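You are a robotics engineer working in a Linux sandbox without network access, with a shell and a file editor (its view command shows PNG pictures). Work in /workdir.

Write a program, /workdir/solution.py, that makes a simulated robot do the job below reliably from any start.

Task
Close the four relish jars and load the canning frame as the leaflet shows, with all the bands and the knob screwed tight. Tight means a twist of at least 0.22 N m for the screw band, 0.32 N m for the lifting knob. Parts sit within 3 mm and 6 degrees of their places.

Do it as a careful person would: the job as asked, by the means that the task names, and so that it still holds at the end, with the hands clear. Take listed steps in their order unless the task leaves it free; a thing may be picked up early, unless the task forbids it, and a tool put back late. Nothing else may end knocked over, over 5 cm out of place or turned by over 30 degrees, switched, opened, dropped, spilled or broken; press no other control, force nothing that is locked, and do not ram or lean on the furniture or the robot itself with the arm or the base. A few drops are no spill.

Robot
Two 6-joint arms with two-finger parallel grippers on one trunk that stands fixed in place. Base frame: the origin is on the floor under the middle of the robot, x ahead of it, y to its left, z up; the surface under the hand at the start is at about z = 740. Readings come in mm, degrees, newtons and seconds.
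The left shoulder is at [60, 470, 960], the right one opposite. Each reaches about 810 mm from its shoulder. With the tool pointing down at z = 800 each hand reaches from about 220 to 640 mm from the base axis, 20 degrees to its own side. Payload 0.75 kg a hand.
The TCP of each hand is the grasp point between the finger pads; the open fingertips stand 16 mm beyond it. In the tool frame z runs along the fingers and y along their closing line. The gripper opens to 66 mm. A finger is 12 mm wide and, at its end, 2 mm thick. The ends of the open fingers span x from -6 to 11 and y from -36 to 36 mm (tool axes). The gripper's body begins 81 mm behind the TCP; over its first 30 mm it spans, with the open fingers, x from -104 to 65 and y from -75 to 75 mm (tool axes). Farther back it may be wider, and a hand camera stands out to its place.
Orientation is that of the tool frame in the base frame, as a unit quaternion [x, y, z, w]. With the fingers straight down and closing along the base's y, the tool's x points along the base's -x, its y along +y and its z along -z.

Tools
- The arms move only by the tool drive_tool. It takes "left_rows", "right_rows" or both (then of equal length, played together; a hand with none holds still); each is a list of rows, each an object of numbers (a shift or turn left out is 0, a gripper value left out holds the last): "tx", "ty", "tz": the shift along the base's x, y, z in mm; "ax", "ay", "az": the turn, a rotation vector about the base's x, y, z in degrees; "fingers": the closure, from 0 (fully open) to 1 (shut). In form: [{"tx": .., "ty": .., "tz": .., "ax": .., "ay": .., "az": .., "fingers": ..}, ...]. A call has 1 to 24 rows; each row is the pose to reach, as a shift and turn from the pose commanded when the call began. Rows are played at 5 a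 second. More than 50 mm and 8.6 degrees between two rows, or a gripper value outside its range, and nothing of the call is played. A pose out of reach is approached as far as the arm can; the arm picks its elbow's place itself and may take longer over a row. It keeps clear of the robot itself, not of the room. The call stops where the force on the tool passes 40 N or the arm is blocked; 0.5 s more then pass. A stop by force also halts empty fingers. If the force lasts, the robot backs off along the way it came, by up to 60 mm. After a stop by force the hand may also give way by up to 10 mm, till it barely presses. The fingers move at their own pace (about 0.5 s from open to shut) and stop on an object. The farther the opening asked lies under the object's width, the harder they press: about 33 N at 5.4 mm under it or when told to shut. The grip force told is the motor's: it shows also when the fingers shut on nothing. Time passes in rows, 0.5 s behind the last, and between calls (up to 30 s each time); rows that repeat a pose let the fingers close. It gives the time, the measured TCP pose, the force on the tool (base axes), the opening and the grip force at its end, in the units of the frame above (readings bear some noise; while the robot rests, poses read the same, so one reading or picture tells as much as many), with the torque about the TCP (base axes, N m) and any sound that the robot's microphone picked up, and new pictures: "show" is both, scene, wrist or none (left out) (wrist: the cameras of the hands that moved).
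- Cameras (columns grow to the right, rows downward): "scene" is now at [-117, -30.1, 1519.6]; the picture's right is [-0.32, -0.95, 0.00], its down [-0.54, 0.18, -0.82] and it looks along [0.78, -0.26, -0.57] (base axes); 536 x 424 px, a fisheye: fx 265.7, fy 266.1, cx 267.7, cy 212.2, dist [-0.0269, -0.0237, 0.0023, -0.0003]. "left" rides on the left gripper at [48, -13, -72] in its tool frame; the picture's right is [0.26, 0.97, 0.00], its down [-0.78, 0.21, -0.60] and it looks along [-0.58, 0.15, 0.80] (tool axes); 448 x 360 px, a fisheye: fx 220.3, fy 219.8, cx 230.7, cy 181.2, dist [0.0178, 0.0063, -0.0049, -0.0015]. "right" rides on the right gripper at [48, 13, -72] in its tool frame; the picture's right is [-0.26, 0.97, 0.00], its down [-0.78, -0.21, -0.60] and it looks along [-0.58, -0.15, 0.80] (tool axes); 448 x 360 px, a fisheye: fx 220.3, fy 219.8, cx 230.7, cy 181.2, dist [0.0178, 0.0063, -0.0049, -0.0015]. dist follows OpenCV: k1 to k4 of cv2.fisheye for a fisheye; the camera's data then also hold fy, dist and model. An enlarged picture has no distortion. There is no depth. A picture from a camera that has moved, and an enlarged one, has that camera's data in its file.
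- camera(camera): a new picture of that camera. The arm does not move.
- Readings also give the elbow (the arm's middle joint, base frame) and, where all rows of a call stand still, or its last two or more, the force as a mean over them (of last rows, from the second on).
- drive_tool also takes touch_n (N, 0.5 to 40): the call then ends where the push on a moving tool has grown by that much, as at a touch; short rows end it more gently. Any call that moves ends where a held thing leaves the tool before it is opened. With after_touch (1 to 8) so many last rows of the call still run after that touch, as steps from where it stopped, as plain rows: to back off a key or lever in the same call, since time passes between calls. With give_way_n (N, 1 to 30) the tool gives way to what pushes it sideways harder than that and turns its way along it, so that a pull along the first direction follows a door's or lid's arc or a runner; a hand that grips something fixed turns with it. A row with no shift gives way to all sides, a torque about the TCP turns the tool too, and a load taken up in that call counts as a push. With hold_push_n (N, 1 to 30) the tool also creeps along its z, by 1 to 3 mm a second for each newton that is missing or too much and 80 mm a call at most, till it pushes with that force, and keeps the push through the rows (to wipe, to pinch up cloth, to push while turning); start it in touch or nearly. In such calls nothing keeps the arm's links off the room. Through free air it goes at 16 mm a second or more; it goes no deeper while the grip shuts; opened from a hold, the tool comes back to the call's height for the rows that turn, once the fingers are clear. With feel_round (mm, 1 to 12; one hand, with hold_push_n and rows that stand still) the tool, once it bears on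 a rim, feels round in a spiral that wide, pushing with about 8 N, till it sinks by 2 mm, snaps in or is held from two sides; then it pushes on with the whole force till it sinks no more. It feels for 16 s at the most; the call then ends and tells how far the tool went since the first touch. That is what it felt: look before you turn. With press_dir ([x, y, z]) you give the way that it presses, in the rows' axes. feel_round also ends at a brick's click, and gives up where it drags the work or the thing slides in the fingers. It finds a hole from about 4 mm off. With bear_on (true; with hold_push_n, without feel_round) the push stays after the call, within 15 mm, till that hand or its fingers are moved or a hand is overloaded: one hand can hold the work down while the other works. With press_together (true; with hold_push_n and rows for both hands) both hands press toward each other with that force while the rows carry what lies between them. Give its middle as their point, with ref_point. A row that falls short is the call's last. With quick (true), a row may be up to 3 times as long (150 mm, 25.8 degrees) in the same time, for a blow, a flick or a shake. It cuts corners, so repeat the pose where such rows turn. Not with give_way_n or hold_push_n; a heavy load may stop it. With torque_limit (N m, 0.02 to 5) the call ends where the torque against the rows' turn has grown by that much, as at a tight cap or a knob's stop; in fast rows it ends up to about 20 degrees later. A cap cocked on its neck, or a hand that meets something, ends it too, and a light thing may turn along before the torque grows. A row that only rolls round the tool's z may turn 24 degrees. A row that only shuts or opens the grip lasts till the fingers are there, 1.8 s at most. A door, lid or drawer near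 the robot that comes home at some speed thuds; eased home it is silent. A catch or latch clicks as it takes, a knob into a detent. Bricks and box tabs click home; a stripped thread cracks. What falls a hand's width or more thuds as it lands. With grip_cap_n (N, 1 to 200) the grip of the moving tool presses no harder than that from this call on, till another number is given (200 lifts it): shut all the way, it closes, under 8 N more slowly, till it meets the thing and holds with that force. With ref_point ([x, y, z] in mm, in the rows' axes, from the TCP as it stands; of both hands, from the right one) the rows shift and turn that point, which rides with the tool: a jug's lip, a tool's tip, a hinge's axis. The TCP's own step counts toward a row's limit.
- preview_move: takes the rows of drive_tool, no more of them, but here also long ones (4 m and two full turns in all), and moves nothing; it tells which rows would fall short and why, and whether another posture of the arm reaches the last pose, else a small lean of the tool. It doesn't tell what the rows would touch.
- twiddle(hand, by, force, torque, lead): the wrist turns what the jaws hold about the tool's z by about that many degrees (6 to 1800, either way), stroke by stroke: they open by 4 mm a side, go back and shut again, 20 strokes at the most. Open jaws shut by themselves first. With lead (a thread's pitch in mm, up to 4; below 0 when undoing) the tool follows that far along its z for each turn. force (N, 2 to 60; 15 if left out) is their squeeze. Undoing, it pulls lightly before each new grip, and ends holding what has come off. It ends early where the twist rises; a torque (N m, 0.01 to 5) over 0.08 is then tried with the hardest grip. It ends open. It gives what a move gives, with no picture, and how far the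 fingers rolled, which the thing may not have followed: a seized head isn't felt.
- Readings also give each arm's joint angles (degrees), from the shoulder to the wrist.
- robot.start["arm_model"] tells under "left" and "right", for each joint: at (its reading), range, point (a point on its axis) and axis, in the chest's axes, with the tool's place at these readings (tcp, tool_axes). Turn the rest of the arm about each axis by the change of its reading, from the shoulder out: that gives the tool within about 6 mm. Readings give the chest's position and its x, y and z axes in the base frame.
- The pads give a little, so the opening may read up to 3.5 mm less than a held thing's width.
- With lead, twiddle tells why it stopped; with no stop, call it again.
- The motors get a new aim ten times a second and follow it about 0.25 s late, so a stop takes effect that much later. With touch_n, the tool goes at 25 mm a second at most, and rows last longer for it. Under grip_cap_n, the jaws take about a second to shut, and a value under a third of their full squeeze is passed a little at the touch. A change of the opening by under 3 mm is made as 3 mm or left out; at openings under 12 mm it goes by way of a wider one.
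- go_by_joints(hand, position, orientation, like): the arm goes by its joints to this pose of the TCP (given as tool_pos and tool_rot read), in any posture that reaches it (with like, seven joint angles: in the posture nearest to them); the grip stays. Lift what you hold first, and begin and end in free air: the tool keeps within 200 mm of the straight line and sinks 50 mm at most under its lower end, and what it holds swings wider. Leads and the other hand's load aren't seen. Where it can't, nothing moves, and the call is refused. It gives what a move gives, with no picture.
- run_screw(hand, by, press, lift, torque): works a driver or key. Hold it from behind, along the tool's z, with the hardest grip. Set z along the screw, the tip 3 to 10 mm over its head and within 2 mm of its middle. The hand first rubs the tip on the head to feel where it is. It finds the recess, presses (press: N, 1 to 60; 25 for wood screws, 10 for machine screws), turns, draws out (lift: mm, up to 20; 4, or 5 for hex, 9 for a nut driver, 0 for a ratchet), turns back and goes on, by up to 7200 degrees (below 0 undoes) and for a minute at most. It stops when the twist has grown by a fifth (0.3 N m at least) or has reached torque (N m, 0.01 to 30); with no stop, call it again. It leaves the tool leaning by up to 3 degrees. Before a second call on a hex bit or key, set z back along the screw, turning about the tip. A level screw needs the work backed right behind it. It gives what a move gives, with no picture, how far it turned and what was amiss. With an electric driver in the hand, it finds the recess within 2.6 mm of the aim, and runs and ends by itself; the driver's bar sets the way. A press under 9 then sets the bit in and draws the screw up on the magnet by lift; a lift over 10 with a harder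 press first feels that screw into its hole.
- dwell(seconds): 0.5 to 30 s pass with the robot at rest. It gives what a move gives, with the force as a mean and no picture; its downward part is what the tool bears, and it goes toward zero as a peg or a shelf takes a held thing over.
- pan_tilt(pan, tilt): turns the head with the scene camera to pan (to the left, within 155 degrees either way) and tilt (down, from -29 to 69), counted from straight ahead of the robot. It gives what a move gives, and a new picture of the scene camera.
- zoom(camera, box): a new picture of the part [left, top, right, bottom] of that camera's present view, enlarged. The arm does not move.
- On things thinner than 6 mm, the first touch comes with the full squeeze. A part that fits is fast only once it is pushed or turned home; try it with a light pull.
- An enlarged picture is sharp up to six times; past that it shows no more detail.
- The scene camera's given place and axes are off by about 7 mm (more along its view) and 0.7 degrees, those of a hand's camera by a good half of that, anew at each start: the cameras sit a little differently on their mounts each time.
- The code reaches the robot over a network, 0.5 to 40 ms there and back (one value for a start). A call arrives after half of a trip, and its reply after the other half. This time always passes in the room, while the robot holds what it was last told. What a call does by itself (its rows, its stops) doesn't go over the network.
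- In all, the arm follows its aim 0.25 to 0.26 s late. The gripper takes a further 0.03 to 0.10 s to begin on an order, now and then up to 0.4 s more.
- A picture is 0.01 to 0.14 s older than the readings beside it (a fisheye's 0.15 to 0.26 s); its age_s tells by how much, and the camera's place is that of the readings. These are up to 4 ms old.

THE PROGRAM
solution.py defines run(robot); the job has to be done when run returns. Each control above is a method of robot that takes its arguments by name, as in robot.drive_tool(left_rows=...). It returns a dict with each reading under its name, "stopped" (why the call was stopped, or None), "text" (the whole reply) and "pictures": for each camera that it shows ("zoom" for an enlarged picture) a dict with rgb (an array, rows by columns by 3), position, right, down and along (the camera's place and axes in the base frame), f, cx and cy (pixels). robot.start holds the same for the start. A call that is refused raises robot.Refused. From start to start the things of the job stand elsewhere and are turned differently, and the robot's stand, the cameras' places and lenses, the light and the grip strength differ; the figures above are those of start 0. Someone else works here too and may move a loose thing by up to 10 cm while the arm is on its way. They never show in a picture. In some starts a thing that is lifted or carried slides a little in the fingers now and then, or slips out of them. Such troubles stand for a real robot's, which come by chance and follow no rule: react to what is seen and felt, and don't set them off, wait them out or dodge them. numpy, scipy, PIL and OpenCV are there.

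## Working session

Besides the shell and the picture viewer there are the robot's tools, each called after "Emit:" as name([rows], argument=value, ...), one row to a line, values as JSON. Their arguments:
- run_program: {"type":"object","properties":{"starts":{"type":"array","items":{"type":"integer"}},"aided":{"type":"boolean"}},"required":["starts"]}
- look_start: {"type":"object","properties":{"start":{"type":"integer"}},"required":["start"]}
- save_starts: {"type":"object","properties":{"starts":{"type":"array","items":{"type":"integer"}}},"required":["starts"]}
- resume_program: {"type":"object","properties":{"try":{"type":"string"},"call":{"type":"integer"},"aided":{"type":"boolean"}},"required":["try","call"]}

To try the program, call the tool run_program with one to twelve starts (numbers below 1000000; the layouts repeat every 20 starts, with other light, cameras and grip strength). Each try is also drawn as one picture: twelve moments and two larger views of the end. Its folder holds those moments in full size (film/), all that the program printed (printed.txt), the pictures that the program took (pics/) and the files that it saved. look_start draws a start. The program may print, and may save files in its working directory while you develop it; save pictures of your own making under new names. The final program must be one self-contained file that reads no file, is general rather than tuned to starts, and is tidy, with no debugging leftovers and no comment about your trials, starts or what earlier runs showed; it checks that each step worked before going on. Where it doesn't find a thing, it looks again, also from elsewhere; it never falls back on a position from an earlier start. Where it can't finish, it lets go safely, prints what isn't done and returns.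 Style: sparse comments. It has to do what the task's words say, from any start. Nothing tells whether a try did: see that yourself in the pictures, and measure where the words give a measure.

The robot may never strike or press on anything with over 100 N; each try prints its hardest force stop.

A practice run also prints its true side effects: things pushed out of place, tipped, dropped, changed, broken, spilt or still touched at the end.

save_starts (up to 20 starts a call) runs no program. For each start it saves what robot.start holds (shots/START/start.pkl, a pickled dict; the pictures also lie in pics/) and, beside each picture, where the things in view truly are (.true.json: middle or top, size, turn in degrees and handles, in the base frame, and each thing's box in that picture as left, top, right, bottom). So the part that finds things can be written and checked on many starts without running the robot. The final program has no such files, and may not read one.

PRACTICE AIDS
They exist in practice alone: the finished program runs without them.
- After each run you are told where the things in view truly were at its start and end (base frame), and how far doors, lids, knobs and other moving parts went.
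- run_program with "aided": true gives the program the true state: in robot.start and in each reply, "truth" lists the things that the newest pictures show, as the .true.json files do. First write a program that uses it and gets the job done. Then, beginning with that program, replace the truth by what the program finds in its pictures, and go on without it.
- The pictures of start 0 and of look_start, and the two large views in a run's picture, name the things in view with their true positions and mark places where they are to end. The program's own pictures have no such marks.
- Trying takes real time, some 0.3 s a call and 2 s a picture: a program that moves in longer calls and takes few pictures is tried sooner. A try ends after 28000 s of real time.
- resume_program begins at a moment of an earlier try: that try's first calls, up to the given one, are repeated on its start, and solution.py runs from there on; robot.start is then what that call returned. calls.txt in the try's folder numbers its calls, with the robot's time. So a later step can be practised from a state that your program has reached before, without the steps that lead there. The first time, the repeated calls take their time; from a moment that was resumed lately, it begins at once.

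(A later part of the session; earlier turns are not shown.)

```bash
cd /workdir && ls && wc -l src/*.py dev/*.py && cat mk.sh
```

```text
__pycache__
dbg.py
dev
last.sh
mk.sh
pics
runs
shots
solution.py
src
start0
tmp
   102 src/a_geom.py
   197 src/b_shapes.py
   250 src/c_vision.py
   272 src/d_arm.py
   261 src/e_bench.py
   280 src/f_handle.py
   416 src/g_job.py
    16 dev/an8.py
    38 dev/an8b.py
    31 dev/an8c.py
    18 dev/an8d.py
    15 dev/an8e.py
    77 dev/devlib.py
   170 dev/devlib_old.py
    32 dev/dims.py
    12 dev/dump.py
    35 dev/e1.py
    23 dev/e10.py
    11 dev/e11.py
    22 dev/e12.py
    12 dev/e13.py
     6 dev/e14.py
    28 dev/e15.py
    23 dev/e16.py
    19 dev/e17.py
    19 dev/e18.py
    17 dev/e19.py
    36 dev/e2.py
    17 dev/e20.py
    17 dev/e21.py
    19 dev/e22.py
    33 dev/e3.py
    34 dev/e4.py
    39 dev/e5.py
     3 dev/e6.py
    14 dev/e7.py
    15 dev/e8.py
    18 dev/e9.py
    22 dev/kin0.py
    64 dev/lib0.py
     3 dev/load.py
    69 dev/mock.py
    10 dev/mont.py
    13 dev/plot.py
    22 dev/stats.py
    16 dev/t_find.py
    25 dev/tiles.py
    29 dev/util.py
  2920 total
#!/bin/bash
# mk.sh "python overrides" [RUN TAG]
cd /workdir
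cat src/[a-g]_*.py dev/devlib.py > solution.py
if [ -n "$2" ]; then f=$(ls runs/$2*/ck/$3.pkl); echo "BLOB='$(base64 -w0 $f)'" >> solution.py; python -c "import pickle;print('$f call',pickle.load(open('$f','rb'))['n'])"; fi
if [ -f "dev/$1.py" ]; then cat dev/$1.py >> solution.py; else echo "$1" >> solution.py; fi
python -m py_compile solution.py
```

```bash
cd /workdir && cat src/a_geom.py src/b_shapes.py
```

```text
from functools import lru_cache
from typing import NamedTuple

import cv2
import numpy as np
from scipy.optimize import least_squares
from scipy.spatial.transform import Rotation

TABLE = 740.0
UP = np.array([0.0, 0.0, 1.0])


# ---------------------------------------------------------------- geometry

def rot(vector):
    return cv2.Rodrigues(np.radians(np.array(vector, float)))[0]


def rotvec(R):
    return np.degrees(Rotation.from_matrix(R).as_rotvec())


def frame(p=(0, 0, 0), R=None):
    T = np.eye(4)
    T[:3, 3] = p
    if R is not None:
        T[:3, :3] = R
    return T


def standing(x, y, z=TABLE, yaw=0.0):
    return frame((x, y, z), rot((0, 0, yaw)))


def up(T, height):
    return frame(T[:3, 3] + height * UP, T[:3, :3])


def inv(T):
    return frame(-T[:3, :3].T @ T[:3, 3], T[:3, :3].T)


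def apply(T, P):
    return np.asarray(P, float) @ T[:3, :3].T + T[:3, 3]


def unit(v):
    return v / np.maximum(np.linalg.norm(v, axis=-1, keepdims=True), 1e-9)


def norm(v):
    return float(np.linalg.norm(v))


def nudged(T, step):
    """The frame shifted (mm) and turned about its origin (degrees), in outer axes."""
    return frame(T[:3, 3] + step[:3], rot(step[3:]) @ T[:3, :3])


def offset(T, origin):
    return np.r_[T[:3, 3] - origin[:3, 3], rotvec(T[:3, :3] @ origin[:3, :3].T)]


def yaw_of(T):
    return float(np.degrees(np.arctan2(T[1, 0] - T[0, 1], T[0, 0] + T[1, 1])))


def upright(T, z):
    return standing(T[0, 3], T[1, 3], z, yaw_of(T))


def tilt_of(T):
    return float(np.degrees(np.arccos(np.clip(T[2, 2], -1, 1))))


def wrap(angle, period=360.0):
    return (angle + period / 2) % period - period / 2


def bearing(v):
    return float(np.degrees(np.arctan2(v[1], v[0])))


def heading(angle):
    return np.array([np.cos(np.radians(angle)), np.sin(np.radians(angle)), 0.0])


def line(start, end, shift, turn):
    """Poses from just after start up to end, in steps no longer than these."""
    way = offset(end, start)
    n = int(max(1, np.ceil(norm(way[:3]) / shift), np.ceil(norm(way[3:]) / turn)))
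    return [nudged(start, way * k / n) for k in range(1, n + 1)]


def pointing(facing, lean=0.0, roll=0.0):
    """The tool's axes: fingers down, leaning toward that bearing, and rolled about themselves."""
    return rot((0, 0, facing)) @ rot((0, 180 - lean, 0)) @ rot((0, 0, roll))


def camera_pose(picture):
    axes = np.array([picture["right"], picture["down"], picture["along"]]).T
    return frame(picture["position"], Rotation.from_matrix(axes).as_matrix())

# ---------------------------------------------------------------- the parts' shapes

GROUND, METAL, BLUE, GLASS, YELLOW, RED, WHITE, GOLD, BLACK, SHADE, WOOD = range(11)
COLOURS = np.array([(1, 1, 1), (1.2, 1.1, 1.08), (.35, .48, .8), (1.12, 1.25, 1.18), (1.35, 1.1, .3),
                    (1.35, .45, .35), (1.9, 1.8, 1.7), (1.15, .88, .35), (.33, .3, .3), (.5, .5, .48), (1.2, .85, .55)])


def circle(r, z, x=0.0, y=0.0, n=72):
    a = (np.arange(n) + .5) * 2 * np.pi / n
    c, s = np.cos(a), np.sin(a)
    return np.c_[x + r * c, y + r * s, np.full(n, z)], np.c_[-s, c, 0 * a]


def segment(a, b, n):
    a, b = np.array(a, float), np.array(b, float)
    return a + np.outer((np.arange(n) + .5) / n, b - a), np.tile(unit(b - a), (n, 1))


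def flanks(eye, r, z0, z1, n):
    """The two outlines of an upright cylinder as seen from the eye."""
    spread = np.degrees(np.arccos(min(1.0, r / max(norm(eye[:2]), 1e-6))))
    sides = [r * heading(bearing(eye) + s * spread) for s in (-1, 1)]
    return [segment(p + z0 * UP, p + z1 * UP, n) for p in sides]


def fourfold(curves):
    turns = [rot((0, 0, 90 * k)).T for k in range(4)]
    return [(P @ R, D @ R) for R in turns for P, D in curves]


class Shape:
    """Edges and materials of a part; its origin is the middle of its underside."""
    GRAIN = 0.2

    def __init__(self, radius, height, sections, curves, cylinders=(), solid=None):
        self.radius, self.height, self.cylinders, self.solid = radius, height, cylinders, solid
        self.curves = curves
        self.grid = np.zeros((int(height / self.GRAIN) + 3, int(radius / self.GRAIN) + 3), np.uint8)
        for material, outline in sections:
            if len(outline) == 4 and np.isscalar(outline[0]):
                r0, r1, z0, z1 = outline
                outline = [(r0, z0), (r1, z0), (r1, z1), (r0, z1)]
            corners = np.round((np.array(outline) / self.GRAIN + (0, 1)) * 16).astype(np.int32)
            cv2.fillPoly(self.grid, [corners], material, shift=4)

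    def edges(self, eye):
        curves = self.curves + [c for wall in self.cylinders for c in flanks(eye, *wall)]
        return np.vstack([c[0] for c in curves]), np.vstack([c[1] for c in curves])

    def material(self, P):
        rows = np.clip(P[..., 2] / self.GRAIN + 1.5, 0, self.grid.shape[0] - 1).astype(int)
        cols = np.minimum(np.hypot(P[..., 0], P[..., 1]) / self.GRAIN + .5, self.grid.shape[1] - 1).astype(int)
        found = self.grid[rows, cols]
        if self.solid:
            found = np.maximum(found, self.solid(P[..., 0], np.abs(P[..., 1]), P[..., 2]))
        return found


def square(half, z):
    return fourfold([segment((half, -half, z), (half, half, z), 24)])


def base_solid(x, y, z):
    out = np.maximum(np.abs(x), y)
    return BLUE * ((out < 85) & (z > 0) & (z < 14) & ((z < 4) | (out > 82)))


def plate_solid(x, y, z):
    return METAL * ((np.maximum(np.abs(x), y) < 81) & (z > 28.5) & (z < 30) & (np.hypot(x, y) > 4.6)
                    & (np.hypot(np.abs(x) - PITCH, y - PITCH) > 28.8))


def cross_solid(x, y, z):
    return METAL * ((np.maximum(np.abs(x), y) < 84.2) & (np.minimum(np.abs(x), y) < 8) & (z > 0) & (z < 1.5)
                    & (np.hypot(x, y) > 4.8))


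def rails_solid(x, y, z):
    return WOOD * ((np.abs(np.abs(x) - 11) < 3) & (y < 144) & (z > 0) & (z < 8))


def finger_shape(gap):
    """Both fingers, with the origin between their tips."""
    tip = np.array([(-2, 0, 0), (8.5, 0, 0), (8.5, .1, 0), (-2, .1, 0)])
    root = np.array([(-13.5, 2.9, -36), (19.1, 2.9, -36), (16.2, 13.9, -36), (-13.5, 13.9, -36)])

    def solid(x, y, z):
        t = -z / 36
        across = (y - gap / 2 - 2.9 * t) / (.1 + 10.9 * np.maximum(t, 0))
        return BLACK * ((t > 0) & (t < 1.6) & (across > 0) & (across < 1) & (x > -2 - 11.5 * t)
                        & (x < 8.5 + (10.6 - 2.9 * across) * t))

    curves = []
    for mirror in ((1, 1, 1), (1, -1, 1)):
        a, b = ((P + (0, gap / 2, 0)) * mirror for P in (tip, root))
        curves += [segment(a[k], b[k], 20) for k in range(4)] + [segment(a[k], a[k + 1], 6) for k in (0, 2)]
    return Shape(80, 1, [], curves, solid=solid)


PITCH = 41.0
SQUARE = ("base", "plate", "cross")
SHAPES = {
    "base": Shape(121, 118, [(METAL, (0, 4.1, 4, 116))],
                  square(85, 0) + square(85, 14) + fourfold([segment((85, 85, 0), (85, 85, 14), 3)])
                  + [circle(4.1, 116, n=16)], [(4.1, 10, 106, 24)], base_solid),
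    "plate": Shape(115, 50, [(METAL, (4.6, 9.9, 30, 50)), (SHADE, (0, 4.6, 30, 48))],
                   square(81, 28.5) + square(81, 30) + [circle(r, 49.7, n=30) for r in (4.6, 9.9)]
                   + fourfold([circle(28.8, z, PITCH, PITCH, 36) for z in (28.5, 30)]),
                   [(9.9, 30, 50, 6)], plate_solid),
    "jar": Shape(29, 75, [(GLASS, [(0, 0), (28.2, 0), (28.2, 54.3), (23.7, 65), (23.7, 71.4), (19.3, 71.4),
                                   (19.3, 75), (17.05, 75), (17.05, 50), (0, 50)]),
                          (YELLOW, (27.2, 28.2, 4, 52.5)), (SHADE, (17.05, 17.65, 66.2, 74.4)),
                          (YELLOW, (0, 17.75, 40, 66.2))],
                 [circle(*c) for c in ((28.2, 4), (28.2, 52.5), (28.2, 54.3), (23.7, 71.4), (17.05, 74.4),
                                       (16.9, 66.2), (19.3, 74.4))], [(28.2, 6, 52.5, 14), (23.7, 65, 71.4, 3)]),
    "ring": Shape(24, 4, [(RED, (19.7, 23.6, 0, 4))], [circle(r, z) for r in (19.7, 23.6) for z in (.4, 3.6)]),
    "lid": Shape(24, 12, [(WHITE, [(0, 0), (16, 0), (16, 6.5), (23.4, 6.5), (23.4, 11.5), (22.7, 12), (0, 12)])],
                 [circle(23.4, 6.5), circle(23.4, 11.5)], [(23.4, 6.5, 11.5, 3)]),
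    "band": Shape(28, 19, [(GOLD, [(24, 0), (26.8, 0), (26.8, 18.4), (26.3, 19), (17.85, 19), (17.85, 16.5),
                                   (24, 16.5)]), (SHADE, (0, 23.8, 0, .5))],
                  [circle(*c) for c in ((26.8, .2), (26.8, 18.4), (17.85, 18.6), (17.85, 16.5))],
                  [(26.8, 0, 18.4, 8)]),
    "cross": Shape(90, 18, [(METAL, (4.8, 11, 0, 18)), (SHADE, (0, 4.8, 0, 16))],
                   fourfold([segment((14, y, z), (84.2, y, z), 14) for y in (-8, 8) for z in (0, 1.5)]
                            + [segment((84.2, -8, z), (84.2, 8, z), 4) for z in (0, 1.5)])
                   + [circle(r, 17.7, n=30) for r in (4.8, 11)], [(11, 1.5, 18, 6)], cross_solid),
    "knob": Shape(20, 24, [(BLACK, [(0, 0), (9.5, 0), (9.5, 12), (18.2, 12), (18.2, 19.5), (14.8, 24), (0, 24)])],
                  [circle(9.5, 0, n=40), circle(18.2, 12), circle(18.2, 19.5), circle(14.8, 24)],
                  [(18.2, 12, 19.5, 5), (9.5, 0, 12, 4)]),
    "rails": Shape(145, 8, [], [segment((x, -144, z), (x, 144, z), 60) for x in (-14, -8, 8, 14) for z in (0, 8)]
                   + [segment((x - 3, y, 8), (x + 3, y, 8), 6) for x in (-11, 11) for y in (-144, 144)],
                   solid=rails_solid),
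}


# ---------------------------------------------------------------- keeping clear

class Bulk:
    """The room a thing takes: upright tubes (r0, r1, z0, z1) and boxes (two corners)."""

    def __init__(self, tubes=(), boxes=()):
        self.tubes, self.boxes = tubes, np.array(boxes, float).reshape(-1, 2, 3)
        self.radius = max([t[1] for t in tubes] + [norm(np.abs(b[:, :2]).max(0)) for b in self.boxes])
        rims = [circle(r, z, n=int(r) + 6)[0] for _, r, *heights in tubes for z in heights]
        self.points = np.vstack(rims + [lattice(*b, 12) for b in self.boxes if self.radius < 150] + [(0, 0, 0)])

    def distance(self, P):
        r, z = np.hypot(P[:, 0], P[:, 1]), P[:, 2]
        gaps = [(np.maximum(r - r1, r0 - r if r0 else -r1), np.maximum(z0 - z, z - z1)) for r0, r1, z0, z1 in self.tubes]
        gaps += [np.maximum(low - P, P - high).T for low, high in self.boxes]
        return min(float(np.min(np.linalg.norm(np.maximum(g, 0), axis=0) + np.minimum(np.max(g, 0), 0))) for g in gaps)


def lattice(low, high, step):
    ticks = [np.linspace(a, b, int(np.ceil((b - a) / step)) + 1) for a, b in zip(low, high)]
    return np.stack(np.meshgrid(*ticks), -1).reshape(-1, 3)


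@lru_cache(maxsize=None)
def hand_points(opening):
    """Points on the fingers, the camera and the gripper's body, in the tool's frame."""
    depth = (-81, -45, -20, 16)
    fingers = []
    for z in np.linspace(-81, 16, 21):
        x0, x1, y0, y1 = (np.interp(z, depth, v) for v in ((-32, -28, -14, -2.5), (32, 29, 19, 9), (3, 3, 2.5, 0),
                                                           (36, 23, 14, 1.5)))
        fingers.append(lattice((x0, y0, z), (x1, y1, z), 8) + (0, opening / 2, 0))
    fingers = np.vstack(fingers)
    return np.vstack([fingers, fingers * (1, -1, 1), lattice((32, -32, -81), (66, 32, -62), 10),
                      lattice((-104, -75, -81), (65, 75, -81), 11), lattice((-110, -75, -130), (65, 75, -105), 30)])


# The rails are the landmark of the table: its top, the leaflet and the wall are given from their middle.
TOP = np.array([(-80, -630), (370, 470)])
BULKS = {
    "base": Bulk([(0, 4.1, 0, 118)], [[(-85, -85, 0), (85, 85, 14)]]),
    "plate": Bulk([(0, 9.9, 30, 50)], [[(-81, -81, 0), (81, 81, 30)]]),
    "jar": Bulk([(0, 28.2, 0, 57), (0, 23.7, 57, 75)]),
    "ring": Bulk([(19.7, 23.6, 0, 4)]),
    "lid": Bulk([(0, 16.5, 0, 6), (0, 23.4, 6, 12)]),
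    "band": Bulk([(0, 26.8, 0, 19)]),
    "cross": Bulk([(0, 11, 0, 18)], [[(-84.2, -8, 0), (84.2, 8, 2)], [(-8, -84.2, 0), (8, 84.2, 2)]]),
    "knob": Bulk([(0, 9.5, 0, 12), (0, 18.2, 12, 24)]),
    "rails": Bulk([], [[(x - 3, -144, 0), (x + 3, 144, 8)] for x in (-11, 11)] + [[(366, -1500, 0), (600, 1500, 900)]]
                  + [[(293 + z / 7, -300, z), (400, 140, z + 105)] for z in (0, 105, 210)]),
}


def clearance(P, parts, enough=40.0):
    """How far these points stay from the parts, up to a distance that is enough."""
    low, high = P[:, :2].min(0), P[:, :2].max(0)
    for part in parts:
        bulk, middle = BULKS[part.kind], part.at[:2]
        if norm(np.clip(middle, low, high) - middle) < bulk.radius + enough + 20:
            enough = min(enough, bulk.distance(apply(inv(part.pose), P)))
    return enough
```

```bash
cd /workdir && cat src/c_vision.py
```

```text
# ---------------------------------------------------------------- fitting shapes to pictures

class Part:
    def __init__(self, kind, pose, shape=None):
        self.kind, self.pose = kind, pose
        self.shape = shape or SHAPES[kind]
        self.level, self.on, self.done = TABLE, None, False

    @property
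    def at(self):
        return self.pose[:3, 3]


class View:
    """A picture, scaled so that the table is neutral grey, and the camera's pose."""

    def __init__(self, picture, grey=None):
        self.rgb = cv2.GaussianBlur(picture["rgb"].astype(np.float32), (0, 0), .7)
        if grey is not None:
            self.rgb /= np.float32(grey)
        self.size = np.array(self.rgb.shape[1::-1])
        self.focal = np.array([picture["f"], picture.get("fy", picture["f"])])
        self.centre = np.array([picture["cx"], picture["cy"]])
        self.dist = picture.get("dist")
        self.pose = camera_pose(picture)
        self.clear = cv2.erode((picture["rgb"].max(2) > 6).astype(np.uint8), np.ones((5, 5), np.uint8),
                               borderValue=0)

    @property
    def eye(self):
        return self.pose[:3, 3]

    def pixels(self, P):
        P = (P - self.eye) @ self.pose[:3, :3]
        if self.dist is None:
            scale = 1 / np.maximum(P[..., 2], 1e-3)
        else:
            r = np.maximum(np.hypot(P[..., 0], P[..., 1]), 1e-6)
            t = np.minimum(np.arctan2(r, P[..., 2]), 1.5)
            scale = t * np.polyval(np.r_[self.dist[::-1], 1], t * t) / r
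        return P[..., :2] * scale[..., None] * self.focal + self.centre

    def box(self, point, radius):
        half = int(np.clip(radius / norm(point - self.eye) * self.focal[0], 30, 150))
        middle = np.clip(self.pixels(np.array(point, float)), half, self.size - half).astype(int)
        return [*(middle - half).tolist(), *(middle + half).tolist()]

    def sample(self, uv, image=None):
        uv = np.clip(uv, -9, 9999).astype(np.float32)
        return cv2.remap(self.rgb if image is None else image, uv[..., 0], uv[..., 1], cv2.INTER_LINEAR)

    def faces(self, part):
        r, h = part.shape.radius * .7, part.shape.height
        P = apply(part.pose, [(0, 0, 0), (0, 0, h), (r, 0, h), (-r, 0, h), (0, r, h), (0, -r, h)])
        return bool(self.shows(self.pixels(P)[None]).any())

    def hide(self, corners):
        """Leaves out what lies behind the hull of these points."""
        t = np.linspace(0, 1, 7)[:, None, None, None]
        uv = self.pixels((corners[:, None] * t + corners * (1 - t)).reshape(-1, 3))
        cv2.fillConvexPoly(self.clear, cv2.convexHull(np.clip(uv, -3000, 3000).astype(np.int32)), 0)

    def shows(self, uv):
        return self.sample(uv.reshape(-1, uv.shape[-2], 2), self.clear).reshape(uv.shape[:-1]) > 0


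def first_hits(eye, P, parts):
    """Material, owner and depth beyond P of what the rays from the eye through P meet."""
    depths = np.r_[np.arange(-110, -14, 1.5), np.arange(-14, 14, .5), np.arange(14, 90, 1.5)]
    rays = unit(P - eye)
    material, owner, depth = np.zeros(len(P), int), np.full(len(P), -1), np.full(len(P), 1e3)
    for k, part in enumerate(parts):
        shape = part.shape
        to_middle = apply(part.pose, (0, 0, shape.height / 2)) - P
        reach = np.hypot(shape.radius, shape.height / 2)
        near = np.flatnonzero((np.linalg.norm(np.cross(to_middle, rays), axis=1) < reach)
                              & (np.abs(np.sum(to_middle * rays, 1)) < reach + 110))
        if not len(near):
            continue
        start, way = apply(inv(part.pose), P[near]), rays[near] @ part.pose[:3, :3]
        met = shape.material(start[:, None] + way[:, None] * depths[:, None])
        first = (met > 0).argmax(1)
        met = met[np.arange(len(near)), first]
        nearer = (met > 0) & (depths[first] < depth[near])
        i = near[nearer]
        material[i], owner[i], depth[i] = met[nearer], k, depths[first][nearer]
    return material, owner, depth


class Outline:
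    """The edge points of a part that a view should show, and the colour step at each."""

    def __init__(self, view, part, others=(), every=1):
        self.view, self.part = view, part
        parts = [part] + [p for p in others if p is not part]
        local, along = part.shape.edges(apply(inv(part.pose), view.eye))
        shown = np.flatnonzero(view.shows(view.pixels(apply(part.pose, local))[None])[0])[::every]
        local, along = local[shown], along[shown]
        P = apply(part.pose, local)
        side = unit(np.cross(P - view.eye, along @ part.pose[:3, :3].T))
        (m0, o0, d0), (m1, o1, d1) = (first_hits(view.eye, P + s * .4 * side, parts) for s in (1, -1))
        keep = (np.where(d0 < d1, o0, o1) == 0) & (np.minimum(d0, d1) < 4) & (np.maximum(d0, d1) > -1) & (m0 != m1)
        step = (COLOURS[m0] - COLOURS[m1])[keep]
        hue = step - step.mean(1, keepdims=True)
        tinted = np.linalg.norm(hue, axis=1) > .25
        step[tinted] = hue[tinted] + .15 * (step - hue)[tinted]
        self.cue = unit(step)
        self.either_way = (np.maximum(m0, m1)[keep] <= GLASS) & (m0[keep] != BLUE) & (m1[keep] != BLUE)
        self.cue[self.either_way] = 3 ** -.5
        self.local, self.along, self.side = local[keep], along[keep], side[keep] @ part.pose[:3, :3]

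    def __len__(self):
        return len(self.local)

    def project(self):
        pose, view = self.part.pose, self.view
        P = apply(pose, self.local)
        uv = view.pixels(P)
        slope = np.stack([view.pixels(P + .1 * e) - uv for e in np.eye(3)], 2) * 10
        tangent = unit(np.einsum("nij,nj->ni", slope, self.along @ pose[:3, :3].T))
        normal = tangent[:, ::-1] * (1, -1)
        gain = np.einsum("ni,nij->nj", normal, slope)
        sign = np.sign(np.sum(gain * (self.side @ pose[:3, :3].T), 1))[:, None]
        return P, uv, normal * sign, gain * sign

    def strength(self, ahead, behind):
        rise = np.sum((ahead - behind) * self.cue[:, None], 2) / ((ahead + behind).mean(2) / 2 + .25)
        return np.where(self.either_way[:, None], np.abs(rise), rise)

    def measure(self, span):
        """For each point, how many pixels off its edge lies, and how distinct it is."""
        P, uv, normal, gain = self.project()
        steps = np.arange(-span - 2, span + 3.)
        spots = uv[:, None] + normal[:, None] * steps[:, None]
        colours, shown = self.view.sample(spots), self.view.shows(spots)
        rise = np.sum((colours[:, 2:] - colours[:, :-2]) * self.cue[:, None], 2)
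        rise /= colours.mean((1, 2))[:, None] + .25
        rise = np.where(self.either_way[:, None], np.abs(rise), rise) * shown[:, 1:-1]
        peak = (rise[:, 1:-1] >= rise[:, :-2]) & (rise[:, 1:-1] > rise[:, 2:])
        best = (rise[:, 1:-1] * peak * np.exp(-.5 * (steps[2:-2] / span) ** 2)).argmax(1)
        n = np.arange(len(P))
        a, b, c = (rise[n, best + k] for k in range(3))
        off = steps[best + 2] + np.clip(.5 * (c - a) / np.maximum(2 * b - a - c, 1e-6), -.5, .5)
        return P, gain, off, np.clip(b * peak[n, best] / .08 - .25, 0, 1)

    def support(self):
        """The share of the points that lie on an edge of the right kind."""
        if len(self) < 8:
            return 0.0
        _, _, off, clarity = self.measure(4)
        return float(np.mean(clarity * (np.abs(off) < 1.5)))

    def scores(self, shifts, width):
        """Edge evidence for the part moved by each of the shifts."""
        P, _, normal, _ = self.project()
        uv = self.view.pixels(P[:, None] + shifts)
        image = cv2.GaussianBlur(self.view.rgb, (0, 0), .6 * width)
        ahead, behind = (self.view.sample(uv + s * width * normal[:, None], image) for s in (1, -1))
        return np.mean(np.tanh(self.strength(ahead, behind) / .25) * self.view.shows(uv), 0)


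def square_grid(half, step):
    ticks = np.arange(-half, half + step / 2, step)
    x, y = np.meshgrid(ticks, ticks)
    return np.c_[x.ravel(), y.ravel(), np.zeros(x.size)]


def seek(view, part, others, half):
    """The level shift, up to half either way, that lays the part best on the picture."""
    outline = Outline(view, part, others)
    if len(outline) < 8:
        return np.zeros(3), 0.0
    step = max(1.0, half / 14)
    shifts = square_grid(half, step)
    width = max(1.5, step * view.focal[0] / norm(part.at - view.eye))
    scores = outline.scores(shifts, width)
    return shifts[scores.argmax()], float(scores.max())


def fit(views, loose, others=(), spans=(8, 6, 4, 3, 2, 2)):
    """Moves parts and views till the parts' edges lie on the pictures' edges.

    loose maps each to its prior: a pose and the spread of its six coordinates.
    Returns the outlines and the covariance that is left."""
    column = {thing: slice(6 * k, 6 * k + 6) for k, thing in enumerate(loose)}
    stiffness = np.concatenate([1 / np.square(np.array(spread, float)) for _, spread in loose.values()])
    parts = [p for p in loose if isinstance(p, Part)]
    scene = parts + [p for p in others if p not in loose]
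    outlines, hessian = [], np.diag(stiffness)
    for turn, span in enumerate(spans):
        if turn in (0, len(spans) // 2):
            outlines = [Outline(v, p, scene) for v in views for p in parts if v.faces(p)]
            outlines = [o for o in outlines if len(o) > 5]
        if not outlines:
            break
        rows, offs, weights = [], [], []
        for o in outlines:
            P, gain, off, clarity = o.measure(span)
            row = np.zeros((len(P), len(stiffness)))
            row[:, column[o.part]] = np.c_[gain, np.radians(np.cross(P - o.part.at, gain))]
            if o.view in column:
                row[:, column[o.view]] = -np.c_[gain, np.radians(np.cross(P - o.view.eye, gain))]
            rows.append(row), offs.append(off), weights.append(clarity)
        A, off, clarity = np.vstack(rows), np.concatenate(offs), np.concatenate(weights)
        strayed = np.concatenate([offset(thing.pose, prior[0]) for thing, prior in loose.items()])
        step = np.zeros(len(stiffness))
        for scale in np.array([.8, .5, .35, .3]) * span:
            w = clarity / (1 + ((off - A @ step) / scale) ** 2) ** 2 / max(1.0, span / 3) ** 2
            hessian = A.T @ (A * w[:, None]) + np.diag(stiffness)
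            step = np.linalg.solve(hessian, A.T @ (w * off) - stiffness * strayed)
        for thing in loose:
            thing.pose = nudged(thing.pose, step[column[thing]])
    return outlines, np.linalg.inv(hessian)


def agreement(outlines, part):
    """The share of a part's edge points that the pictures bear out."""
    own = [o for o in outlines if o.part is part]
    return sum(o.support() * len(o) for o in own) / max(sum(len(o) for o in own), 25)


def resting(part, aside):
    """The prior of a part whose place is known to within so much; only a loose ring may lie aslant."""
    if part.kind == "ring" and not part.on:
        return part.pose, (aside, aside, 3, 10, 10, .1)
    return upright(part.pose, part.level), (aside, aside, 1.2, .3, .3, 5)


def likely_places(views, kind, area, count):
    """Poses within an area at which the pictures most resemble a part, best first."""
    radius = SHAPES[kind].radius
    step, half = (2.0, 60) if radius < 50 else (4.0, 112)
    yaws = np.arange(-45, 45, 6) if kind in SQUARE else [0]
    shifts, found = square_grid(half, step), []
    for middle in lattice(*(np.c_[area + [[half], [-half]], [TABLE + 5 * (kind == "ring")] * 2]), 2 * half):
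        view = min(views, key=lambda v: norm(v.pixels(middle) / v.size - .5))
        width = max(1.5, .8 * step * view.focal[0] / norm(middle - view.eye))
        for yaw in yaws:
            outline = Outline(view, Part(kind, standing(*middle, yaw)), every=3 if kind in SQUARE else 2)
            if len(outline) > 15:
                scores = outline.scores(shifts, width)
                found += [(scores[k], standing(*(middle + shifts[k]), yaw)) for k in np.argsort(-scores)[:40]]
    places = []
    for _, pose in sorted(found, key=lambda f: -f[0]):
        if all(norm((pose - other)[:2, 3]) > .7 * min(radius, 40) for other in places):
            places.append(pose)
            if len(places) == count:
                break
    return places
```

```bash
cd /workdir && cat src/d_arm.py
```

```text
# ---------------------------------------------------------------- the arms

class Trouble(Exception):
    """A step did not come out as it should."""


class Arm:
    """One arm: its true kinematics, and moves that allow for sag and friction in the joints."""
    JOINTS = [0, 1, 3, 4, 5, 6]
    FRICTION = np.array([.14, 1.15, .35, .15, .2, .2])
    STIFFNESS = np.array([40, 55, 55, 6, 12, 6])
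    FINGERTIPS = frame((0, 0, 16))
    FINGER = np.array([(-2.8, -.7, 16.8), (9.3, -.7, 16.8), (9.3, 1.2, 16.8), (-2.8, 1.2, 16.8),
                       (-28, 2, -55), (29, 2, -45), (26, 24, -45), (-28, 26, -55)])

    def __init__(self, robot, side):
        self.robot, self.side = robot, side
        self.sign = 1 if side == "left" else -1
        model, chest = robot.start["arm_model"][side], np.array(robot.start["chest position"])
        self.q_model = np.array(model["at"])[self.JOINTS]
        self.pivots = np.array(model["point"])[self.JOINTS] + chest
        self.axes = unit(np.array(model["axis"])[self.JOINTS])
        self.tool = frame(model["tcp"] + chest, Rotation.from_matrix(np.array(model["tool_axes"]).T).as_matrix())
        self.shoulder = chest + (60, 470 * self.sign, 0)
        self.errors = np.zeros(15)
        self.read(robot.start)
        self.command, self.sense = self.reading, np.zeros(6)
        self.lens = View(robot.start["pictures"][side])
        self.mount = inv(self.reading) @ self.lens.pose
        self.grey, self.held, self.grip, self.parked = None, None, None, False
        self.expected, self.spread = np.zeros(15), np.r_[[2.5] * 6, 3, 3, 2, 4, 4, 4, .45, .45, .45]

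    def chain(self, q):
        """The tool's pose at these joint angles, and its change per degree of each."""
        T, axes, points = np.eye(4), [], []
        for turn, axis, point in zip(q - self.q_model, self.axes, self.pivots):
            turn = rot(axis * turn)
            axes.append(T[:3, :3] @ axis), points.append(apply(T, point))
            T = T @ frame(point - turn @ point, turn)
        T = T @ self.tool
        return T, np.c_[np.radians(np.cross(axes, T[:3, 3] - points)), axes].T

    def solve(self, T, q):
        for _ in range(40):
            now, slope = self.chain(q)
            miss = offset(T, now)
            if np.abs(miss).max() < 2e-3:
                return q
            step = np.linalg.solve(slope.T @ slope + 1e-4 * np.eye(6), slope.T @ miss)
            q = q + step * min(1, 12 / np.abs(step).max())
        raise Trouble("a pose is out of reach")

    def read(self, reply):
        value = lambda name: reply[f"{self.side}_{name}"]
        self.reading = frame(value("tool_pos"), Rotation.from_quat(value("tool_rot")).as_matrix())
        self.q = self.solve(self.reading, np.array(value("joint angles"))[self.JOINTS])
        self.gap, self.squeeze = value("finger_gap"), value("finger_force")
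        self.force, self.moment = np.array(value("wrist_force")), np.array(value("moment"))
        self.pose = self.true_pose(self.q, self.errors)

    def true_pose(self, q, errors):
        return frame(errors[6:9]) @ self.chain(q + errors[:6])[0]

    def camera(self, q, mount, errors):
        slip = nudged(self.FINGERTIPS, errors[9:]) @ inv(self.FINGERTIPS)
        return self.true_pose(q, errors) @ slip @ mount

    def picture(self, point=None, radius=0.0):
        """The hand camera's whole view, or an enlargement of what lies round a point."""
        if point is None:
            picture = self.robot.camera(camera=self.side)["pictures"][self.side]
        else:
            self.lens.pose = self.camera(self.q, self.mount, self.errors)
            picture = self.robot.zoom(camera=self.side, box=self.lens.box(point, radius))["pictures"]["zoom"]
        view = View(picture, self.grey)
        view.owner, view.q, view.mount = self, self.q, inv(self.reading) @ view.pose
        view.pose = self.camera(view.q, view.mount, self.errors)
        return view

    def hide_fingers(self, view, gap):
        hand = self.true_pose(view.q, self.errors)
        for side in (1, -1):
            view.hide(apply(hand, (self.FINGER + (0, gap / 2, 0)) * (1, side, 1)))
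        return view

    def find_fingers(self, views):
        """Learns how the camera sits on the hand from where the open fingers show."""
        for view in views:
            view.rgb = view.rgb.mean(2, keepdims=True).repeat(3, 2) / np.float32(np.percentile(view.rgb, 75))
            view.pose = inv(self.FINGERTIPS) @ view.mount
        fingers = Part("fingers", np.eye(4), finger_shape(66))
        for half, step, width in ((15, 1.5, 5), (3, .75, 2.5)):
            shifts = np.vstack([square_grid(half, step) + z * UP for z in np.arange(-half, half + .1, step)])
            scores = sum(Outline(view, fingers).scores(shifts, width) for view in views)
            fingers.pose = frame(fingers.at + shifts[scores.argmax()])
        outlines, _ = fit(views, {fingers: (np.eye(4), (5, 5, 5, .05, .05, .05))}, spans=(5, 4, 3, 3, 2, 2))
        note("fingers", -fingers.at, [round(o.support(), 2) for o in outlines])
        if outlines and max(o.support() for o in outlines) > .45:
            self.errors[9:12] = self.expected[9:12] = -fingers.at
            self.spread[9:12] = .4, .4, .5

    def joints_for(self, T, near):
        return self.solve(frame(-self.errors[6:9]) @ T, near + self.errors[:6]) - self.errors[:6]

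    @property
    def tip(self):
        """The point that fine moves steer: the underside of what is held, or else between the fingertips."""
        return apply(self.grip, (0, 0, 29 * (self.held.kind == "plate"))) if self.held else self.FINGERTIPS[:3, 3]

    @property
    def at(self):
        return apply(self.pose, self.tip)

    def points(self, opening=None):
        hand = hand_points(round(self.gap if opening is None else opening))
        return np.vstack([hand, apply(self.grip, BULKS[self.held.kind].points)]) if self.held else hand

    @property
    def q_command(self):
        return self.solve(self.command, self.q)

    def sag(self, T):
        return np.array([0, .0028 * norm((T[:3, 3] - self.shoulder)[:2]), .4, 0, 0, 0])

    def call(self, name, **arguments):
        try:
            reply = getattr(self.robot, name)(**arguments)
        except self.robot.Refused as refusal:
            raise Trouble(str(refusal))
        self.read(reply)
        return reply

    def jump(self, T):
        """Goes by the joints through free air; this also tells the commanded pose exactly."""
        self.call("go_by_joints", hand=self.side, position=T[:3, 3].tolist(),
                  orientation=Rotation.from_matrix(T[:3, :3]).as_quat().tolist())
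        self.command, self.sense = T, np.zeros(6)

    def drive(self, commands, fingers=None, **options):
        """Plays commanded poses, one a row."""
        poses = []
        for T in commands:
            last = poses[-1] if poses else self.command
            rolls_only = norm((inv(last) @ T - np.eye(4))[:3, 2:]) < 1e-4
            poses += line(last, T, 48, 23.5 if rolls_only else 8.4)
        for first in range(0, len(poses), 24):
            rows = [dict(zip(("tx", "ty", "tz", "ax", "ay", "az"), offset(T, self.command).tolist()))
                    for T in poses[first:first + 24]]
            if fingers is not None:
                rows[0]["fingers"] = float(fingers)
            reply = self.call("drive_tool", **{f"{self.side}_rows": rows}, **options)
            if reply["stopped"] or "out of reach" in reply["text"]:
                self.command, self.sense = self.reading, np.zeros(6)
                raise Trouble(reply["stopped"] or "a pose is out of reach")
            self.command = poses[first:first + 24][-1]
        return reply

    def follow(self, path, rest=1, **options):
        """Leads the true tool along these poses, each joint being pulled just past its friction."""
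        q, commands = self.q, []
        for T in path:
            q, before = self.joints_for(T, q), q
            self.sense = np.where(np.abs(q - before) > .02, np.sign(q - before), self.sense)
            commands.append(self.chain(q - self.sag(T) + self.FRICTION * self.sense)[0])
        return self.drive(commands + commands[-1:] * rest, **options)

    def angles(self, T):
        """The elbow-up posture for a pose: bearing, upper arm, elbow and the three wrist angles; and the stretch."""
        wrist = apply(T, (0, 0, -200)) - self.shoulder
        stretch, rise = norm(wrist), np.arctan2(norm(wrist[:2]), wrist[2])
        upper, fore = (np.arccos(np.clip((stretch ** 2 + a * a - b * b) / (2 * stretch * a), -1, 1))
                       for a, b in ((305.8, 300), (300, 305.8)))
        M = pointing(bearing(wrist), 180 - np.degrees(rise + fore)).T @ T[:3, :3]
        swing = np.arctan2(M[1, 2], M[0, 2])
        spin = np.arctan2(M[2, 1], -M[2, 0])
        bent = np.degrees([rise - upper, upper + fore, swing, np.arccos(np.clip(M[2, 2], -1, 1)), spin])
        return np.r_[bearing(wrist), bent], stretch

    def strain(self, T, slack=0):
        """How awkward a pose is; infinite where the arm can't work, or with slack, can't pass."""
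        (_, _, _, swing, pitch, spin), stretch = self.angles(T)
        if not (230 < stretch < 584 + 11 * slack and abs(swing) < 75 + 35 * slack and 14 - 6 * slack < pitch < 115
                and abs(spin) < 166 + 8 * slack):
            return np.inf
        return (swing / 55) ** 2 + (spin / 150) ** 2 + max(0, 30 - pitch) ** 2 / 150 + max(0, stretch - 560) ** 2 / 400

    def path(self, start, end, pace):
        """A straight line on which a level load stays level; it turns the way round that the wrist allows."""
        turn = frame(R=end[:3, :3] @ start[:3, :3].T)
        tilt = rotvec(rot((0, 0, -yaw_of(turn))) @ turn[:3, :3])
        shift, paths = end[:3, 3] - start[:3, 3], []
        for yaw in yaw_of(turn), yaw_of(turn) - np.copysign(360, yaw_of(turn)):
            n = int(max(1, np.ceil(norm(shift) / pace), np.ceil(np.hypot(yaw, norm(tilt)) / 7.5)))
            paths.append([frame(start[:3, 3] + t * shift, rot((0, 0, t * yaw)) @ rot(t * tilt) @ start[:3, :3])
                          for t in np.arange(1, n + 1) / n])
            if n < 3 or self.passes(paths[-1]):
                return paths[-1]
        return paths[0]

    def passes(self, path):
        return all(self.strain(T, 1) < np.inf for T in path)

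    def move(self, T, pace=25.0, **options):
        return self.follow(self.path(self.pose, T, pace), **options)

    def nudge(self, step, rows=1, **options):
        """Turns the joints by this much; those that are not to turn are eased so that they do not creep."""
        sense = np.sign(step) * (np.abs(step) > .02)
        q = self.q_command + .8 * self.FRICTION * (sense - self.sense)
        self.sense = sense
        return self.drive([self.chain(q + step * k / rows)[0] for k in range(1, rows + 1)], **options)

    def steps_for(self, down, aside):
        """The joint turns for a small move: the whole arm for its height, waist and wrist for its place."""
        slope = self.chain(self.q)[1]
        step = np.linalg.solve(slope.T @ slope + 1e-3 * np.eye(6), slope.T @ [0, 0, -down, 0, 0, 0])
        step[[0, 4]] += np.linalg.solve(slope[:2, [0, 4]], aside[:2])
        return step

    def settle(self, point, within=.4, height=2.0, tries=8):
        """Corrects the place of a tool that is nearly there."""
        for _ in range(tries):
            miss = point - self.at
            if norm(miss[:2]) < within and abs(miss[2]) < height:
                break
            self.nudge(self.steps_for(-.7 * miss[2] * (abs(miss[2]) > height), .8 * miss))
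        return norm((point - self.at)[:2])

    def lower(self, point, pace=3.0, press=4.0):
        """Goes down to a point in short corrected steps; tells whether it got there or bears on something."""
        behind = 0.0
        while self.at[2] > point[2] + .4:
            before, miss = self.at[2], point - self.at
            down = min(max(pace, -miss[2] / 2.5), -miss[2])
            self.nudge(self.steps_for(down, .7 * miss), rows=1 + int(down / 5))
            sunk = before - self.at[2]
            behind = max(0.0, behind + down - 1.5 * sunk)
            if behind > press:
                return False
        return True

    def load(self, force, gain=.8, roll=0.0):
        """Comes nearer to feeling this force, by giving each joint its share of what is lacking."""
        lack = self.force - force
        lack *= gain * min(1, 14 / max(norm(lack), 1))
        step = self.chain(self.q)[1][:3].T @ (lack * (.6, .6, 1)) / self.STIFFNESS
        self.drive([self.chain(self.q_command + step)[0] @ frame(R=rot((0, 0, roll)))])

    def bear(self, newtons, tries=8):
        """Presses straight down with this force."""
        for _ in range(tries):
            if abs(self.force[2] - newtons) < 2.5 and norm(self.force[:2]) < 5:
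                break
            self.load(newtons * UP)

    def wiggle(self, radius, turn):
        pivot = frame(self.at)
        self.drive([frame(radius * heading(a)) @ pivot @ standing(0, 0, 0, turn * heading(a / 2)[1]) @ inv(pivot)
                    @ self.command for a in range(0, 720, 45)] + [self.command])

    def set_fingers(self, opening, rows=3, **options):
        self.nudge(np.zeros(6), rows, fingers=np.clip(1 - opening / 66, 0, 1), **options)

    def roll(self, degrees):
        self.drive([self.command @ frame(R=rot((0, 0, degrees)))])

    def relax(self):
        """Takes all load off the joints where they stand."""
        self.sense = np.zeros(6)
        self.drive([self.chain(self.q - self.sag(self.pose))[0]] * 2)
```

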